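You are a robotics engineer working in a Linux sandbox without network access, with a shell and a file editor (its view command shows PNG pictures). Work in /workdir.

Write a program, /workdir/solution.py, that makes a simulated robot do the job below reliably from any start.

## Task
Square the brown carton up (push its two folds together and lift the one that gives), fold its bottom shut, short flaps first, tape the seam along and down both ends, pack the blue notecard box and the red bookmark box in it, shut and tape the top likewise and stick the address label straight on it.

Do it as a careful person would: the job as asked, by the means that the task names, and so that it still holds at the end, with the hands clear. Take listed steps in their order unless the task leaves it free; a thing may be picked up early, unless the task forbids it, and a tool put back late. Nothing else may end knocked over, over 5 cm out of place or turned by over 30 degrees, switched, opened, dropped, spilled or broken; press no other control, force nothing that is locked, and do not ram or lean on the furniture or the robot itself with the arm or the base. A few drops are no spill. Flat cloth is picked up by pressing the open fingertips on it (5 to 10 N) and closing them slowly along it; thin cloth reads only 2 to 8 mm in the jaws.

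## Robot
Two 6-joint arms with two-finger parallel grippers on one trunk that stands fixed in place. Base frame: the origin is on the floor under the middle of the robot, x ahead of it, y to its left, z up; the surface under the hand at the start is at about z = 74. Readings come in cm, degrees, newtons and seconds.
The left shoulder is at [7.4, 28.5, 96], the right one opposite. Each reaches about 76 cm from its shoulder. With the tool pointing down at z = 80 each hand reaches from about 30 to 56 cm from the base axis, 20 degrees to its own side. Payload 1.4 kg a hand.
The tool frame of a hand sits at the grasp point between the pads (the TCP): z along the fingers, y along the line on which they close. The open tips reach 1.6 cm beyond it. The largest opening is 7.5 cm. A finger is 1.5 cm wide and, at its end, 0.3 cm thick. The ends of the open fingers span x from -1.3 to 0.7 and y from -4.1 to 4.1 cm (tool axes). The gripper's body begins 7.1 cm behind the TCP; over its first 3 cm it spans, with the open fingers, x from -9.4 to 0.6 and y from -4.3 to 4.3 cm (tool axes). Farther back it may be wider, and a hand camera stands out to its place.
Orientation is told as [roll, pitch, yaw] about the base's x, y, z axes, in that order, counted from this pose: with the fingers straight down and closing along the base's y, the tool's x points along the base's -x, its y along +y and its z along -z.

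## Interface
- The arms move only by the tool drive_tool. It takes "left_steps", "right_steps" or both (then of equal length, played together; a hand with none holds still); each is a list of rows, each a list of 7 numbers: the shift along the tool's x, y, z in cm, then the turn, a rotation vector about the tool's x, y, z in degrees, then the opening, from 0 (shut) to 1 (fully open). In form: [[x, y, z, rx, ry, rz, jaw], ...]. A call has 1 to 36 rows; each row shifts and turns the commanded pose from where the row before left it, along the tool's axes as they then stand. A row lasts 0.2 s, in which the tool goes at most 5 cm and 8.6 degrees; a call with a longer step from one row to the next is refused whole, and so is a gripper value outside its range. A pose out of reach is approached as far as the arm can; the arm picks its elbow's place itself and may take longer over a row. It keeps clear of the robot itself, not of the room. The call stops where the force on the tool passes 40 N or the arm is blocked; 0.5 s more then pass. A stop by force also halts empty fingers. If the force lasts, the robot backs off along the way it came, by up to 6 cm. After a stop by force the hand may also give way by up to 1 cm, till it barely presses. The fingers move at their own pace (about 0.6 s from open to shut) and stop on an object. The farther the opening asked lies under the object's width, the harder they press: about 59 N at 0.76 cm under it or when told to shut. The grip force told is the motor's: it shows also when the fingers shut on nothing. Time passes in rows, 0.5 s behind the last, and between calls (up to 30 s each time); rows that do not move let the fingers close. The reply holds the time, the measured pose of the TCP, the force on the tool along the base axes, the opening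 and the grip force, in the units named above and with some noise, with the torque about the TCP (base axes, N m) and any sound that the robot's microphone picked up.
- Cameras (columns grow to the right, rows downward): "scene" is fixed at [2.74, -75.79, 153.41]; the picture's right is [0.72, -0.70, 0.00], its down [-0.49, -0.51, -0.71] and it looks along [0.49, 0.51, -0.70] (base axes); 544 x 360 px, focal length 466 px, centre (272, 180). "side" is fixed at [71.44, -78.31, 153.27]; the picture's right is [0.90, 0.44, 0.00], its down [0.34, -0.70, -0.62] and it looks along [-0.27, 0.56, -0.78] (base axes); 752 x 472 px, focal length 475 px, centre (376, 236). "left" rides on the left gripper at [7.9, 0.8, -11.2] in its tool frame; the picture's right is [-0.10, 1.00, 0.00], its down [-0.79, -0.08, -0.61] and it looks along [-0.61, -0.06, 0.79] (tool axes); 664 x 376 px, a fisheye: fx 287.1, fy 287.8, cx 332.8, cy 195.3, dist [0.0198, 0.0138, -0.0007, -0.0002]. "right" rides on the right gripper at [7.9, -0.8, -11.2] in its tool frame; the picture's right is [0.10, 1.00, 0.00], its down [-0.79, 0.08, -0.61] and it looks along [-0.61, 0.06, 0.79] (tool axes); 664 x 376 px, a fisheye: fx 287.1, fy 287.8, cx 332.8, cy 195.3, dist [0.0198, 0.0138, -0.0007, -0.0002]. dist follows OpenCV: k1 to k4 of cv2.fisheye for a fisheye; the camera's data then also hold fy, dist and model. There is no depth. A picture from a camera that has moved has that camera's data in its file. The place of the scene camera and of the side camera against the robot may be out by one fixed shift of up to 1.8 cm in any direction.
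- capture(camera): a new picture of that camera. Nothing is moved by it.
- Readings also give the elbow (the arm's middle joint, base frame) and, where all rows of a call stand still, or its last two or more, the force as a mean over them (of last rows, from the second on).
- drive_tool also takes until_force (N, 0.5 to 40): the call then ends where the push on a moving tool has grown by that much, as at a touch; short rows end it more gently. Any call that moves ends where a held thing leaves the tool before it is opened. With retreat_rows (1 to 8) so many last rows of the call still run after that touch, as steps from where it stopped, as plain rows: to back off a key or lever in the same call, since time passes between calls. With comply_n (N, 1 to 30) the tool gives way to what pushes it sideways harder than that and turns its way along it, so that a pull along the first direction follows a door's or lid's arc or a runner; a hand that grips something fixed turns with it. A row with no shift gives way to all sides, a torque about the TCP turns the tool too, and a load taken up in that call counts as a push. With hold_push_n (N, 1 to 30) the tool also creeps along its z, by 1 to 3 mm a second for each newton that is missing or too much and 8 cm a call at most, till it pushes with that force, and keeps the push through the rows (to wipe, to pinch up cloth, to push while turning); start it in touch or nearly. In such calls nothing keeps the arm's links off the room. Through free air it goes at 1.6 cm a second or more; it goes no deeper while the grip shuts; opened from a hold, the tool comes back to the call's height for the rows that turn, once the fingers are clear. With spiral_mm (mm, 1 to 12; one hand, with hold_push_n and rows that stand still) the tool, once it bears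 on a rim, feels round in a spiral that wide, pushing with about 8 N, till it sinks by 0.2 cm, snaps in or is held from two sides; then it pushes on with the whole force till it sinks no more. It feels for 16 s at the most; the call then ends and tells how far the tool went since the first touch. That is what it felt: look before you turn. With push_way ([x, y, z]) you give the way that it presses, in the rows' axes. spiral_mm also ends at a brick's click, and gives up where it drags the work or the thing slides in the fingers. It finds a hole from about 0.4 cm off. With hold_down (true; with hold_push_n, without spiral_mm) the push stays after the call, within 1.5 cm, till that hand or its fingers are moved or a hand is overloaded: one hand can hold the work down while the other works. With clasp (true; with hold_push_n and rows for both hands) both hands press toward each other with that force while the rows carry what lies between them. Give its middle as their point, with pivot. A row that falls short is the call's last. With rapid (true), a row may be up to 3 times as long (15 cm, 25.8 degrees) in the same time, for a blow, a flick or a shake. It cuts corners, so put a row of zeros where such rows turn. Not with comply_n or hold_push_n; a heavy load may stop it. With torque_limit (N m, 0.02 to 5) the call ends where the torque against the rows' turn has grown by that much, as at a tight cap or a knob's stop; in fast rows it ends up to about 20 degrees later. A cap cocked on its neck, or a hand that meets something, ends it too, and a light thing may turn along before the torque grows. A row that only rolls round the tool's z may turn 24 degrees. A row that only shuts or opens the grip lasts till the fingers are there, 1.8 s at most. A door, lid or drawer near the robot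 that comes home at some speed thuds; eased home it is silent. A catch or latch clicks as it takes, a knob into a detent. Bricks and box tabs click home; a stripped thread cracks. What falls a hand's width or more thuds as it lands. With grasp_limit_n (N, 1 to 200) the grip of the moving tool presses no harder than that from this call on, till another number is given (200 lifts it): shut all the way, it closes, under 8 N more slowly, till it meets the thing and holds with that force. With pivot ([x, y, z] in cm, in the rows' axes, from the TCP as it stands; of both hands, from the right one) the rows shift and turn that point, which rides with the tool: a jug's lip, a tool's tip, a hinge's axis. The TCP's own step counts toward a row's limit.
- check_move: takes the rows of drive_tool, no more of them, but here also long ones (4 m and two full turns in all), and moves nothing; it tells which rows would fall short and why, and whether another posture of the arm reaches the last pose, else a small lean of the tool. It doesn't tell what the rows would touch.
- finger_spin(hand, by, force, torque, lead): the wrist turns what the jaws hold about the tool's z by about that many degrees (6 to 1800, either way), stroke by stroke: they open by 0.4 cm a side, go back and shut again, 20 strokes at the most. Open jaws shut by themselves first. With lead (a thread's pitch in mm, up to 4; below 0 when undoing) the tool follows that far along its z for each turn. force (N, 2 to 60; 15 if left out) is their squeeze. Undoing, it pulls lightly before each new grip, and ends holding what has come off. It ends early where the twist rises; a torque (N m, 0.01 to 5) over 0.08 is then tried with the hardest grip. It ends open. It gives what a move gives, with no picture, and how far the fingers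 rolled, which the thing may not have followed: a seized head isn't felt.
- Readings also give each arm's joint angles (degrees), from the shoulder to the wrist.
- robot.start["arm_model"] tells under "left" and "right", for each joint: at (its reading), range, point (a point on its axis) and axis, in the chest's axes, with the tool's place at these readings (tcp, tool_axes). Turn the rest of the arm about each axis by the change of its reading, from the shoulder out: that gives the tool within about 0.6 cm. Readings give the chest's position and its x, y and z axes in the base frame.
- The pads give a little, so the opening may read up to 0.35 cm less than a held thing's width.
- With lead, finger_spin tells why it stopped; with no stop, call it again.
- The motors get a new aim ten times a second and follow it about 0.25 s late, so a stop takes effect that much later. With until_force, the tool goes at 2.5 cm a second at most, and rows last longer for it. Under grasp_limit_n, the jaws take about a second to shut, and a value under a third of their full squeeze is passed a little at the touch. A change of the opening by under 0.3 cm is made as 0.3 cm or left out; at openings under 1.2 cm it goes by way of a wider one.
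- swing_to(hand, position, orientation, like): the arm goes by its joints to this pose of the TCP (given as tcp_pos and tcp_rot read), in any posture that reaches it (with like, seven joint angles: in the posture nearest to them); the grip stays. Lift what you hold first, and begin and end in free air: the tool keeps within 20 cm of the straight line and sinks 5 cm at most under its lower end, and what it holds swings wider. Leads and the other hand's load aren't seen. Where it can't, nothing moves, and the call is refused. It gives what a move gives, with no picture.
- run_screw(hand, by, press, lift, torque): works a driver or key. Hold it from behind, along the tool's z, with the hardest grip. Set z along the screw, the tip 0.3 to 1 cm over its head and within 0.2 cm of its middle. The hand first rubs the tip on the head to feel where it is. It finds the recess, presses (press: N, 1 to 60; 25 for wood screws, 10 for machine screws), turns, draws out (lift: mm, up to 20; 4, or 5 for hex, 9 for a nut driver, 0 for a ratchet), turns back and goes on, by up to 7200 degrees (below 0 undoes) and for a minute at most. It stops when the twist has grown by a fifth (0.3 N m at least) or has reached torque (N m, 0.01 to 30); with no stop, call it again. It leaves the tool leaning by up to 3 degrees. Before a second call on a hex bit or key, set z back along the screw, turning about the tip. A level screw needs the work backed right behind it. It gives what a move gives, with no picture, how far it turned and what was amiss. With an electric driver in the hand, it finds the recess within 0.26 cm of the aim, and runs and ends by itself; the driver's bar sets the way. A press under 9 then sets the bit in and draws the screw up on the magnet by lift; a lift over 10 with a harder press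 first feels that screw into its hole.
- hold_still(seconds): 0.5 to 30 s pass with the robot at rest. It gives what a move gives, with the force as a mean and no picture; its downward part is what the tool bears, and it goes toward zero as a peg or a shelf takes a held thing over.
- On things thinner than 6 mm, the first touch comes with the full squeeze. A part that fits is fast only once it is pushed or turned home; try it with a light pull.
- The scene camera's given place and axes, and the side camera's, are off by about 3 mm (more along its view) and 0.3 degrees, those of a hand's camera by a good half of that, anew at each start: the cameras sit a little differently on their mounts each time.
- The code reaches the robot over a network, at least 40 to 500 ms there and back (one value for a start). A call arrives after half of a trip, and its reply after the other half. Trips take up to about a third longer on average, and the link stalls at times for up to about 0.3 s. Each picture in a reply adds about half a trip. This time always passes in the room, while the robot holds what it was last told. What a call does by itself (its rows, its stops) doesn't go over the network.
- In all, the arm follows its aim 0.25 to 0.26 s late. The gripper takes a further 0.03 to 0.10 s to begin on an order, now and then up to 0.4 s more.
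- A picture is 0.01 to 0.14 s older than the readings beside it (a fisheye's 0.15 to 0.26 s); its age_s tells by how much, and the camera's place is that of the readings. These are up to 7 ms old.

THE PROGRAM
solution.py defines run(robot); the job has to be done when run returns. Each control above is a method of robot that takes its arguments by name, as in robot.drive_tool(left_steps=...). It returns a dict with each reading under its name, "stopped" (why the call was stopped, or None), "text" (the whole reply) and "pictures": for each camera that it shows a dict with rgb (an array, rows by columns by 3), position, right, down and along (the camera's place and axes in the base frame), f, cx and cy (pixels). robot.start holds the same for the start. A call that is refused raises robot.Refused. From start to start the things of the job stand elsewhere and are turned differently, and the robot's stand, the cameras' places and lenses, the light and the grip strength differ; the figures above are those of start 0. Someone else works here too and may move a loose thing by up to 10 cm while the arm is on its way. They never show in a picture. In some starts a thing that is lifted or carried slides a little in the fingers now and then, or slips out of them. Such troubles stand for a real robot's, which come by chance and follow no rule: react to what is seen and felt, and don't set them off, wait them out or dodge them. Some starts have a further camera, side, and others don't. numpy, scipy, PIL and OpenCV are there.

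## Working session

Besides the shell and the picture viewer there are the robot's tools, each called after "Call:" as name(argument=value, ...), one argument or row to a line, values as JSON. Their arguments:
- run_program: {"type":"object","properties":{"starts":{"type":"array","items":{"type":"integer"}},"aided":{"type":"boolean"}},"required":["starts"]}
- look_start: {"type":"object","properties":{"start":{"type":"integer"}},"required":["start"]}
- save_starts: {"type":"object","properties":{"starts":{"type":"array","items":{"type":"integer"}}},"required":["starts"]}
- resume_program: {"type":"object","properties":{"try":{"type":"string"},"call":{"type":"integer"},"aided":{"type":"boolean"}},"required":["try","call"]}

Start 0 reads:
t: 0.0
left_tcp_pos: [27.25, 2.46, 95.6]
left_tcp_rot: [-0.1, -0.4, -0.1]
left_wrist_force: [0.2, -0.4, -0.2]
left_wrist_torque: [-0.01, 0.03, 0.0]
left_grip_width: 7.5
left_gripper_force: 0.1
left_joint angles: [47.1, 22.9, 0.0, 82.3, 74.4, 90.2, 47.0]
left_elbow: [14.28, 21.0, 120.3]
right_tcp_pos: [28.09, -27.58, 95.53]
right_tcp_rot: [0.2, 0.3, 0.0]
right_wrist_force: [0.2, 0.4, 0.4]
right_wrist_torque: [-0.02, 0.0, -0.03]
right_grip_width: 7.5
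right_gripper_force: 0.0
right_joint angles: [5.1, -0.7, 0.0, 111.0, 70.0, 89.8, 5.1]
right_elbow: [7.69, -29.89, 122.41]
chest position: [0.0, 0.01, 96.02]
chest axes: [[1.0, 0.0, 0.0], [0.0, 1.0, 0.0], [0.0, 0.0, 1.0]]
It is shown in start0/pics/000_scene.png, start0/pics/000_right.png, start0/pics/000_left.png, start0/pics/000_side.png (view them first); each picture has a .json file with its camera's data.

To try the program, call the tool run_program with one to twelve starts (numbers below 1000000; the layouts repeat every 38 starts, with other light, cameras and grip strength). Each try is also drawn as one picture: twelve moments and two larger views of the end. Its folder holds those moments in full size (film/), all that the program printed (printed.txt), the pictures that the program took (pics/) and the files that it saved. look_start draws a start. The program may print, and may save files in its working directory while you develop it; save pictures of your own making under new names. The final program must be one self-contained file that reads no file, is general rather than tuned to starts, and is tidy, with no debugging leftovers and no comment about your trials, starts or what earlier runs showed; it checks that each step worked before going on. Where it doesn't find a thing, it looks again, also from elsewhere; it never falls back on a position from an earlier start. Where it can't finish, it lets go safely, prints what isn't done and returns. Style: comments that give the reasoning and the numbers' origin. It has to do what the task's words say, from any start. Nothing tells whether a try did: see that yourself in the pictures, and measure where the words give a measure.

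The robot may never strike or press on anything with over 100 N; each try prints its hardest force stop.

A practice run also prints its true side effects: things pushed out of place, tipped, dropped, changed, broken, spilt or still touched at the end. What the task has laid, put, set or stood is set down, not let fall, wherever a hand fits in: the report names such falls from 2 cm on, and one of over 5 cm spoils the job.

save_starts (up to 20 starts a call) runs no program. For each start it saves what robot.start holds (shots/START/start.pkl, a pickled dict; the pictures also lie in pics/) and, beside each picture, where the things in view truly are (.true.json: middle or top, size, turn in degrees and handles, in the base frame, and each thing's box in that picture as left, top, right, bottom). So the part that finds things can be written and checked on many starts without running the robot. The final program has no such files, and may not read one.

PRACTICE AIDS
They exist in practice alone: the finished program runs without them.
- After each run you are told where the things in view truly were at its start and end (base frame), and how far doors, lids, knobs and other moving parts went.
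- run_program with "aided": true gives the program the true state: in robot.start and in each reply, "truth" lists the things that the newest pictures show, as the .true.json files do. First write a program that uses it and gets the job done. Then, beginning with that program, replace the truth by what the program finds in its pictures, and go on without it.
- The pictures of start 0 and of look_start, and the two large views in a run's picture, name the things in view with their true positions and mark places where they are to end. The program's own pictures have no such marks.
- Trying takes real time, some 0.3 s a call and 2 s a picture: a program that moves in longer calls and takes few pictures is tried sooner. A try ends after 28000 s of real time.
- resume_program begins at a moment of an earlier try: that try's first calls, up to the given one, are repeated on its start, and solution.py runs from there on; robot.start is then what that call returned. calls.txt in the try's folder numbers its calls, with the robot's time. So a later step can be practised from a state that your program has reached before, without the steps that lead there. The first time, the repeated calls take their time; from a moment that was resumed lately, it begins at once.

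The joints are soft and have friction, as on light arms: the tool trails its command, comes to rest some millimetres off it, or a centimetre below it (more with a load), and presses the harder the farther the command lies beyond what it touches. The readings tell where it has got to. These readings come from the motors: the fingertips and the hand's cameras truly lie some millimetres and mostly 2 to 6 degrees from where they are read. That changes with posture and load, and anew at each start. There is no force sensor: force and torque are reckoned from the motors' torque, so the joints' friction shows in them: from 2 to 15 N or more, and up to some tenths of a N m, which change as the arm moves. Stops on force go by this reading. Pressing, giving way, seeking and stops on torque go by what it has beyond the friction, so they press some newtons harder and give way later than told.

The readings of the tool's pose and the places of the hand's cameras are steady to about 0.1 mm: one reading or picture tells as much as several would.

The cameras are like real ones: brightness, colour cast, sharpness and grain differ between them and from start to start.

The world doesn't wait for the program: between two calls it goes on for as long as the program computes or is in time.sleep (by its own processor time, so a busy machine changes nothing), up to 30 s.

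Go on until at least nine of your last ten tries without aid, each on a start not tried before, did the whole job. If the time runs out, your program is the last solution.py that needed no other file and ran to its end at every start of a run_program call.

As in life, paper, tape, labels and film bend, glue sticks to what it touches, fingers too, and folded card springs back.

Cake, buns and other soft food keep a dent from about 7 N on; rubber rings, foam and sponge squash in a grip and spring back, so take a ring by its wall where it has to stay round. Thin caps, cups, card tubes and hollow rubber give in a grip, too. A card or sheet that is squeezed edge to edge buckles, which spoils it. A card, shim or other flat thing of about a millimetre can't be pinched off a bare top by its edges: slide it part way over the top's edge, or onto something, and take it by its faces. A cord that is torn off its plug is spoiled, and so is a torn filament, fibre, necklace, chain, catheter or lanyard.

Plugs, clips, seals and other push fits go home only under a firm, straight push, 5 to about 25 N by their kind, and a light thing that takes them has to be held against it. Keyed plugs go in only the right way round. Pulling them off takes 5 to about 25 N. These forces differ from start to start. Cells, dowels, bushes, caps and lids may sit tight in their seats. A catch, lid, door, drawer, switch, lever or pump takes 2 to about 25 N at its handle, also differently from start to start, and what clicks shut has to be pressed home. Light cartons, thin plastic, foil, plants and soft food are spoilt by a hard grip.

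```bash
cd /workdir; ls -laR . | head -50; cat start0/pics/*.json; nproc; free -g; python3 --version
```

```text
.:
total 16
drwxr-xr-x  4 agent agent 4096 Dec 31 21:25 .
drwxr-xr-x 22 root  root  4096 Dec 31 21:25 ..
drwxr-xr-x  2 agent agent 4096 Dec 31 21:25 pics
drwxr-xr-x  3 agent agent 4096 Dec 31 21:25 start0

./pics:
total 8
drwxr-xr-x 2 agent agent 4096 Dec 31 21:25 .
drwxr-xr-x 4 agent agent 4096 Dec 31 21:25 ..

./start0:
total 12
drwxr-xr-x 3 agent agent 4096 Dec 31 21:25 .
drwxr-xr-x 4 agent agent 4096 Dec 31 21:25 ..
drwxr-xr-x 2 agent agent 4096 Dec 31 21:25 pics

./start0/pics:
total 1608
drwxr-xr-x 2 agent agent   4096 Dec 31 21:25 .
drwxr-xr-x 3 agent agent   4096 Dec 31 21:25 ..
-rw-r--r-- 1 agent agent    271 Jan  1  1970 000_left.json
-rw-r--r-- 1 agent agent 369022 Jan  1  1970 000_left.png
-rw-r--r-- 1 agent agent    274 Jan  1  1970 000_right.json
-rw-r--r-- 1 agent agent 350782 Jan  1  1970 000_right.png
-rw-r--r-- 1 agent agent    196 Jan  1  1970 000_scene.json
-rw-r--r-- 1 agent agent 353045 Jan  1  1970 000_scene.png
-rw-r--r-- 1 agent agent    196 Jan  1  1970 000_side.json
-rw-r--r-- 1 agent agent 536708 Jan  1  1970 000_side.png
{"position": [19.42, 3.24, 106.71], "right": [0.0998, 0.995, -0.0025], "down": [0.7824, -0.077, 0.618], "along": [0.6147, -0.0636, -0.7862], "f": 287.1, "cx": 332.8, "cy": 195.3, "fy": 287.8, "dist": [0.0198, 0.0138, -0.0007, -0.0002], "model": "fisheye", "age_s": 0.165}{"position": [20.27, -28.41, 106.95], "right": [-0.0962, 0.9954, 0.0021], "down": [0.7902, 0.0752, 0.6082], "along": [0.6052, 0.0602, -0.7937], "f": 287.1, "cx": 332.8, "cy": 195.3, "fy": 287.8, "dist": [0.0198, 0.0138, -0.0007, -0.0002], "model": "fisheye", "age_s": 0.168}{"position": [2.74, -75.79, 153.41], "right": [0.7187, -0.6953, 0.0], "down":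 [-0.4898, -0.5062, -0.7098], "along": [0.4936, 0.5101, -0.7044], "f": 465.6, "cx": 272.0, "cy": 180.0, "age_s": 0.049}{"position": [71.44, -78.31, 153.27], "right": [0.8995, 0.4369, 0.0], "down": [0.3418, -0.7037, -0.6229], "along": [-0.2721, 0.5603, -0.7823], "f": 474.6, "cx": 376.0, "cy": 236.0, "age_s": 0.094}2
               total        used        free      shared  buff/cache   available
Mem:               3           0           3           0           0           3
Swap:              0           0           0
Python 3.13.15
```

View /workdir/start0/pics/000_scene.png

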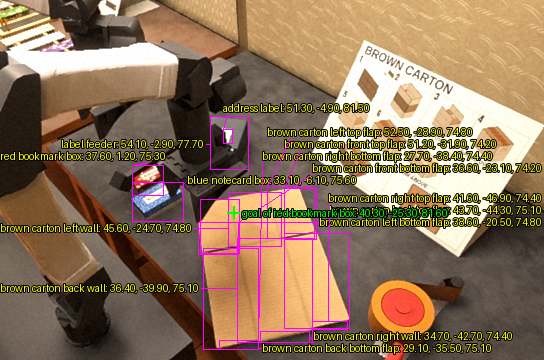

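View /workdir/start0/pics/000_side.png

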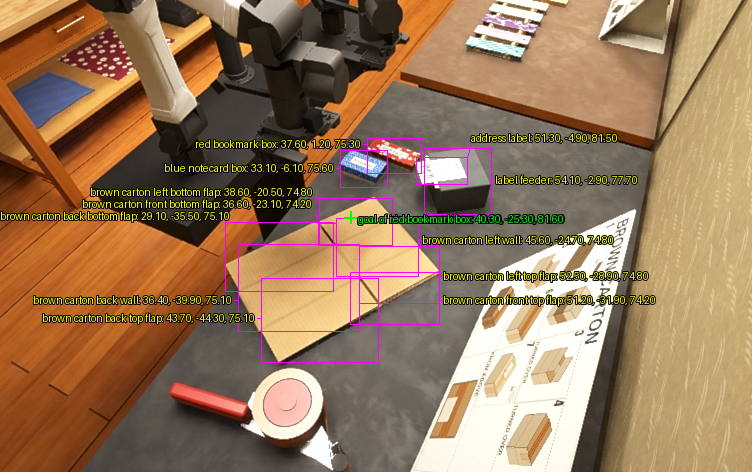

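View /workdir/start0/pics/000_left.png

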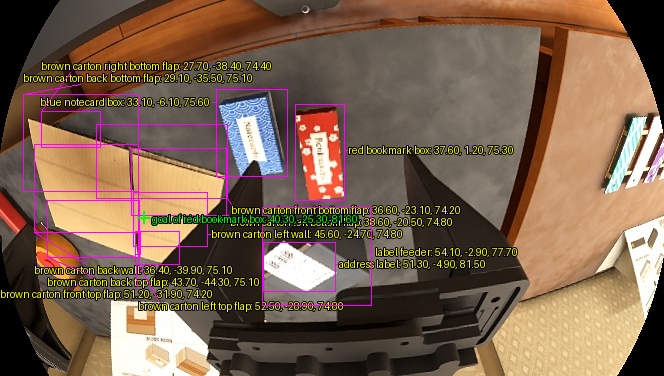

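View /workdir/start0/pics/000_right.png

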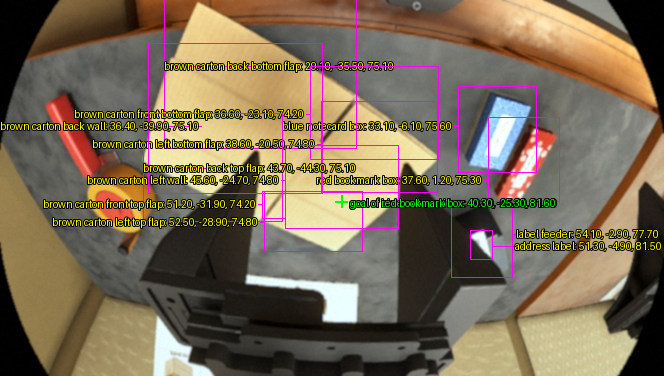

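Call:
save_starts(
  starts=[0,1,2,3,4,5,6,7,8,9,10,11,12,13,14,15,16,17,18,19],
)

```text
shots/0: start.pkl, pics/000_scene.true.json, pics/000_right.true.json, pics/000_left.true.json, pics/000_side.true.json
shots/1: start.pkl, pics/000_scene.true.json, pics/000_right.true.json, pics/000_left.true.json, pics/000_side.true.json
shots/2: start.pkl, pics/000_scene.true.json, pics/000_right.true.json, pics/000_left.true.json, pics/000_side.true.json
shots/3: start.pkl, pics/000_scene.true.json, pics/000_right.true.json, pics/000_left.true.json, pics/000_side.true.json
shots/4: start.pkl, pics/000_scene.true.json, pics/000_right.true.json, pics/000_left.true.json, pics/000_side.true.json
shots/5: start.pkl, pics/000_scene.true.json, pics/000_right.true.json, pics/000_left.true.json, pics/000_side.true.json
shots/6: start.pkl, pics/000_scene.true.json, pics/000_right.true.json, pics/000_left.true.json, pics/000_side.true.json
shots/7: start.pkl, pics/000_scene.true.json, pics/000_right.true.json, pics/000_left.true.json, pics/000_side.true.json
shots/8: start.pkl, pics/000_scene.true.json, pics/000_right.true.json, pics/000_left.true.json, pics/000_side.true.json
shots/9: start.pkl, pics/000_scene.true.json, pics/000_right.true.json, pics/000_left.true.json, pics/000_side.true.json
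shots/10: start.pkl, pics/000_scene.true.json, pics/000_right.true.json, pics/000_left.true.json, pics/000_side.true.json
shots/11: start.pkl, pics/000_scene.true.json, pics/000_right.true.json, pics/000_left.true.json, pics/000_side.true.json
shots/12: start.pkl, pics/000_scene.true.json, pics/000_right.true.json, pics/000_left.true.json, pics/000_side.true.json
shots/13: start.pkl, pics/000_scene.true.json, pics/000_right.true.json, pics/000_left.true.json, pics/000_side.true.json
shots/14: start.pkl, pics/000_scene.true.json, pics/000_right.true.json, pics/000_left.true.json, pics/000_side.true.json
shots/15: start.pkl, pics/000_scene.true.json, pics/000_right.true.json, pics/000_left.true.json, pics/000_side.true.json
shots/16: start.pkl, pics/000_scene.true.json, pics/000_right.true.json, pics/000_left.true.json, pics/000_side.true.json
shots/17: start.pkl, pics/000_scene.true.json, pics/000_right.true.json, pics/000_left.true.json, pics/000_side.true.json
shots/18: start.pkl, pics/000_scene.true.json, pics/000_right.true.json, pics/000_left.true.json, pics/000_side.true.json
shots/19: start.pkl, pics/000_scene.true.json, pics/000_right.true.json, pics/000_left.true.json, pics/000_side.true.json
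```

Call:
look_start(
  start=1,
)

```text
t: 0.0
left_tcp_pos: [32.8, 21.65, 95.55]
left_tcp_rot: [0.1, 0.7, 0.1]
left_wrist_force: [-0.5, -0.2, -0.7]
left_wrist_torque: [-0.04, 0.0, 0.01]
left_grip_width: 7.5
left_gripper_force: 0.0
left_joint angles: [15.0, 12.0, 0.0, 97.0, 71.7, 89.9, 15.0]
left_elbow: [13.2, 28.1, 121.81]
right_tcp_pos: [32.48, -7.86, 95.47]
right_tcp_rot: [0.0, 0.0, 0.1]
right_wrist_force: [-0.4, 0.1, -0.2]
right_wrist_torque: [0.01, 0.01, 0.02]
right_grip_width: 7.5
right_gripper_force: 0.0
right_joint angles: [35.6, 24.0, 0.0, 81.1, 74.8, 90.0, 35.6]
right_elbow: [16.41, -22.61, 120.09]
chest position: [0.01, 0.0, 96.0]
chest axes: [[1.0, 0.0004, 0.0], [-0.0004, 1.0, 0.0], [0.0, 0.0, 1.0]]
pictures: runs/002_start1/pics/000_scene.png, runs/002_start1/pics/000_right.png, runs/002_start1/pics/000_left.png, runs/002_start1/pics/000_side.png
```

Call:
save_starts(
  starts=[20,21,22,23,24,25,26,27,28,29,30,31,32,33,34,35,36,37],
)

```text
shots/20: start.pkl, pics/000_scene.true.json, pics/000_right.true.json, pics/000_left.true.json, pics/000_side.true.json
shots/21: start.pkl, pics/000_scene.true.json, pics/000_right.true.json, pics/000_left.true.json, pics/000_side.true.json
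shots/22: start.pkl, pics/000_scene.true.json, pics/000_right.true.json, pics/000_left.true.json, pics/000_side.true.json
shots/23: start.pkl, pics/000_scene.true.json, pics/000_right.true.json, pics/000_left.true.json, pics/000_side.true.json
shots/24: start.pkl, pics/000_scene.true.json, pics/000_right.true.json, pics/000_left.true.json, pics/000_side.true.json
shots/25: start.pkl, pics/000_scene.true.json, pics/000_right.true.json, pics/000_left.true.json, pics/000_side.true.json
shots/26: start.pkl, pics/000_scene.true.json, pics/000_right.true.json, pics/000_left.true.json, pics/000_side.true.json
shots/27: start.pkl, pics/000_scene.true.json, pics/000_right.true.json, pics/000_left.true.json, pics/000_side.true.json
shots/28: start.pkl, pics/000_scene.true.json, pics/000_right.true.json, pics/000_left.true.json, pics/000_side.true.json
shots/29: start.pkl, pics/000_scene.true.json, pics/000_right.true.json, pics/000_left.true.json, pics/000_side.true.json
shots/30: start.pkl, pics/000_scene.true.json, pics/000_right.true.json, pics/000_left.true.json, pics/000_side.true.json
shots/31: start.pkl, pics/000_scene.true.json, pics/000_right.true.json, pics/000_left.true.json, pics/000_side.true.json
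shots/32: start.pkl, pics/000_scene.true.json, pics/000_right.true.json, pics/000_left.true.json, pics/000_side.true.json
shots/33: start.pkl, pics/000_scene.true.json, pics/000_right.true.json, pics/000_left.true.json, pics/000_side.true.json
shots/34: start.pkl, pics/000_scene.true.json, pics/000_right.true.json, pics/000_left.true.json, pics/000_side.true.json
shots/35: start.pkl, pics/000_scene.true.json, pics/000_right.true.json, pics/000_left.true.json, pics/000_side.true.json
shots/36: start.pkl, pics/000_scene.true.json, pics/000_right.true.json, pics/000_left.true.json, pics/000_side.true.json
shots/37: start.pkl, pics/000_scene.true.json, pics/000_right.true.json, pics/000_left.true.json, pics/000_side.true.json
```

```bash
cd /workdir; ls shots/0 shots/0/pics; cat shots/0/pics/000_side.true.json; python3 -c "
import pickle
d=pickle.load(open('shots/0/start.pkl','rb'))
for k,v in d.items():
    if k=='pictures': print(k,{c:{a:(b if a!='rgb' else b.shape) for a,b in p.items()} for c,p in v.items()})
    else: print(k,v)
"; pip list 2>/dev/null
```

```text
shots/0:
pics
start.pkl

shots/0/pics:
000_left.json
000_left.png
000_left.true.json
000_right.json
000_right.png
000_right.true.json
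000_scene.json
000_scene.png
000_scene.true.json
000_side.json
000_side.png
000_side.true.json
{"time_s": 0.0, "things": [{"name": "blue notecard box", "centre": [33.1, -6.1, 75.6], "size": [5.4, 9.6, 3.2], "yaw": -93.0, "tilt": 0, "foot_top_z": [74.0, 77.2], "box": [340, 150, 387, 187]}, {"name": "brown carton inside", "top": [40.3, -25.3, 81.6], "size": [19.8, 13.3], "yaw": -121.0}, {"name": "red bookmark box", "centre": [37.6, 1.2, 75.3], "size": [4.6, 12.0, 2.6], "yaw": -94.0, "tilt": 0, "foot_top_z": [74.0, 76.6], "box": [367, 138, 421, 173]}, {"name": "address label", "centre": [51.3, -4.9, 81.5], "size": [6.4, 9.6, 0.0], "yaw": -54.0, "tilt": 0, "foot_top_z": [81.4, 81.6], "box": [416, 157, 467, 184]}, {"name": "brown carton back bottom flap", "centre": [29.1, -35.5, 75.1], "handles": [[24.9, -36.9, 75.1]], "moves": "turns", "axis": [-0.52, -0.86, 0.0], "pivot": [32.3, -37.4, 75.1], "now": 0.0, "shut_open": [90.0, 0.0], "box": [225, 222, 333, 291]}, {"name": "brown carton front bottom flap", "centre": [36.6, -23.1, 74.2], "handles": [[35.9, -18.7, 74.2]], "moves": "turns", "axis": [0.52, 0.86, 0.0], "pivot": [39.8, -25.0, 74.2], "now": 0.0, "shut_open": [90.0, 0.0], "box": [318, 223, 336, 245]}, {"name": "brown carton right bottom flap", "centre": [27.7, -38.4, 74.4], "handles": [[26.5, -35.0, 74.3]], "moves": "turns", "axis": [0.52, 0.86, -0.03], "pivot": [30.9, -40.4, 74.4], "now": -0.0, "shut_open": [90.0, 0.0]}, {"name": "brown carton left bottom flap", "centre": [38.6, -20.5, 74.8], "handles": [[35.0, -21.0, 74.9]], "moves": "turns", "axis": [-0.52, -0.86, 0.03], "pivot": [41.8, -22.4, 74.8], "now": 0.0, "shut_open": [90.0, 0.0], "box": [319, 198, 392, 245]}, {"name": "brown carton back wall", "centre": [36.4, -39.9, 75.1], "moves": "turns", "axis": [-0.86, 0.52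, 0.0], "pivot": [30.9, -48.8, 74.9], "now": 178.0, "shut_open": [90.0, 0.0], "box": [238, 244, 359, 331]}, {"name": "brown carton right wall", "centre": [34.7, -42.7, 74.4], "moves": "turns", "axis": [-0.86, 0.52, 0.0], "pivot": [38.4, -36.4, 74.3], "now": 2.0, "shut_open": [90.0, 0.0]}, {"name": "brown carton left wall", "centre": [45.6, -24.7, 74.8], "moves": "turns", "axis": [-0.86, 0.52, 0.0], "pivot": [41.8, -30.9, 74.9], "now": 2.0, "shut_open": [90.0, 0.0], "box": [336, 218, 418, 276]}, {"name": "brown carton back top flap", "centre": [43.7, -44.3, 75.1], "handles": [[46.1, -45.7, 75.1]], "moves": "turns", "axis": [0.52, 0.86, 0.0], "pivot": [40.5, -42.4, 75.1], "now": 0.0, "shut_open": [90.0, 0.0], "box": [261, 278, 378, 362]}, {"name": "brown carton right top flap", "centre": [41.6, -46.9, 74.4], "handles": [[44.1, -48.3, 74.4]], "moves": "turns", "axis": [-0.52, -0.86, 0.03], "pivot": [38.5, -44.9, 74.4], "now": -0.0, "shut_open": [90.0, 0.0]}, {"name": "brown carton front top flap", "centre": [51.2, -31.9, 74.2], "handles": [[53.6, -33.3, 74.2]], "moves": "turns", "axis": [-0.52, -0.86, 0.0], "pivot": [48.0, -30.0, 74.2], "now": 0.0, "shut_open": [90.0, 0.0], "box": [350, 272, 439, 324]}, {"name": "brown carton left top flap", "centre": [52.5, -28.9, 74.8], "handles": [[55.0, -30.3, 74.8]], "moves": "turns", "axis": [0.52, 0.86, -0.03], "pivot": [49.4, -27.0, 74.8], "now": 0.0, "shut_open": [90.0, 0.0], "box": [359, 246, 439, 303]}, {"name": "label feeder", "centre": [54.1, -2.9, 77.7], "size": [12.0, 11.8, 7.5], "yaw": -54.0, "tilt": 0, "foot_top_z": [74.0, 81.5], "box": [424, 148, 491, 214]}]}stopped None
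text t: 0.0
left_tcp_pos: [27.25, 2.46, 95.6]
left_tcp_rot: [-0.1, -0.4, -0.1]
left_wrist_force: [0.2, -0.4, -0.2]
left_wrist_torque: [-0.01, 0.03, 0.0]
left_grip_width: 7.5
left_gripper_force: 0.1
left_joint angles: [47.1, 22.9, 0.0, 82.3, 74.4, 90.2, 47.0]
left_elbow: [14.28, 21.0, 120.3]
right_tcp_pos: [28.09, -27.58, 95.53]
right_tcp_rot: [0.2, 0.3, 0.0]
right_wrist_force: [0.2, 0.4, 0.4]
right_wrist_torque: [-0.02, 0.0, -0.03]
right_grip_width: 7.5
right_gripper_force: 0.0
right_joint angles: [5.1, -0.7, 0.0, 111.0, 70.0, 89.8, 5.1]
right_elbow: [7.69, -29.89, 122.41]
chest position: [0.0, 0.01, 96.02]
chest axes: [[1.0, 0.0, 0.0], [0.0, 1.0, 0.0], [0.0, 0.0, 1.0]]
t 0.0
left_tcp_pos [27.25, 2.46, 95.6]
left_tcp_rot [-0.1, -0.4, -0.1]
left_wrist_force [0.2, -0.4, -0.2]
left_wrist_torque [-0.01, 0.03, 0.0]
left_grip_width 7.5
left_gripper_force 0.1
left_joint angles [47.1, 22.9, 0.0, 82.3, 74.4, 90.2, 47.0]
left_elbow [14.28, 21.0, 120.3]
right_tcp_pos [28.09, -27.58, 95.53]
right_tcp_rot [0.2, 0.3, 0.0]
right_wrist_force [0.2, 0.4, 0.4]
right_wrist_torque [-0.02, 0.0, -0.03]
right_grip_width 7.5
right_gripper_force 0.0
right_joint angles [5.1, -0.7, 0.0, 111.0, 70.0, 89.8, 5.1]
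right_elbow [7.69, -29.89, 122.41]
chest position [0.0, 0.01, 96.02]
chest axes [[1.0, 0.0, 0.0], [0.0, 1.0, 0.0], [0.0, 0.0, 1.0]]
pictures {'scene': {'position': array([  2.74, -75.79, 153.41]), 'right': array([ 0.7187, -0.6953,  0.    ]), 'down': array([-0.4898, -0.5062, -0.7098]), 'along': array([ 0.4936,  0.5101, -0.7044]), 'f': 465.6, 'cx': 272.0, 'cy': 180.0, 'age_s': 0.049, 'rgb': (360, 544, 3)}, 'right': {'position': array([ 20.27, -28.41, 106.95]), 'right': array([-0.0962,  0.9954,  0.0021]), 'down': array([0.7902, 0.0752, 0.6082]), 'along': array([ 0.6052,  0.0602, -0.7937]), 'f': 287.1, 'cx': 332.8, 'cy': 195.3, 'fy': 287.8, 'dist': array([ 0.0198,  0.0138, -0.0007, -0.0002]), 'model': 'fisheye', 'age_s': 0.168, 'rgb': (376, 664, 3)}, 'left': {'position': array([ 19.42,   3.24, 106.71]), 'right': array([ 0.0998,  0.995 , -0.0025]), 'down': array([ 0.7824, -0.077 ,  0.618 ]), 'along': array([ 0.6147, -0.0636, -0.7862]), 'f': 287.1, 'cx': 332.8, 'cy': 195.3, 'fy': 287.8, 'dist': array([ 0.0198,  0.0138, -0.0007, -0.0002]), 'model': 'fisheye', 'age_s': 0.165, 'rgb': (376, 664, 3)}, 'side': {'position': array([ 71.44, -78.31, 153.27]), 'right': array([0.8995, 0.4369, 0.    ]), 'down': array([ 0.3418, -0.7037, -0.6229]), 'along': array([-0.2721,  0.5603, -0.7823]), 'f': 474.6, 'cx': 376.0, 'cy': 236.0, 'age_s': 0.094, 'rgb': (472, 752, 3)}}
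arm_model {'left': {'at': [47.13, 22.9, 0.0, 82.34, 74.43, 90.23, 47.03], 'range': [[-148.0, 173.0], [-88.0, 118.0], [0.0, 0.0], [2.0, 175.0], [-88.0, 88.0], [2.0, 178.0], [-118.0, 118.0]], 'point': [[6.0, 30.0, -4.09], [7.36, 28.53, 0.0], [7.36, 28.53, 0.0], [14.35, 21.0, 24.32], [31.5, 2.52, 23.67], [34.22, -0.4, 16.29], [31.56, 2.49, 12.74]], 'axis': [[0.0, 0.0, -1.0], [0.7329, 0.6803, 0.0], [0.0, 0.0, 0.0], [0.7329, 0.6803, 0.0], [0.7329, 0.6803, 0.0], [0.6803, -0.7329, 0.0057], [-0.0068, 0.0015, 1.0]], 'slides': [False, False, False, False, False, False, False], 'tcp': [27.25, 2.47, -0.39], 'tool_axes': [[-1.0, 0.0018, -0.0068], [0.0018, 1.0, -0.0015], [0.0068, -0.0015, -1.0]]}, 'right': {'at': [5.05, -0.72, 0.0, 110.99, 70.0, 89.77, 5.09], 'range': [[-148.0, 173.0], [-88.0, 118.0], [0.0, 0.0], [2.0, 175.0], [-88.0, 88.0], [2.0, 178.0], [-118.0, 118.0]], 'point': [[6.0, -30.0, -4.09], [7.99, -29.82, 0.0], [7.99, -29.82, 0.0], [7.66, -29.85, 26.4], [32.63, -27.64, 23.54], [36.53, -27.3, 16.12], [32.57, -27.64, 12.61]], 'axis': [[0.0, 0.0, 1.0], [-0.088, 0.9961, 0.0], [0.0, 0.0, 0.0], [-0.088, 0.9961, 0.0], [-0.088, 0.9961, 0.0], [-0.9961, -0.088, 0.0046], [-0.0049, 0.0036, -1.0]], 'slides': [False, False, False, False, False, False, False], 'tcp': [28.11, -27.59, -0.47], 'tool_axes': [[-1.0, 0.0008, 0.0049], [0.0008, 1.0, 0.0036], [-0.0049, 0.0036, -1.0]]}}
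```

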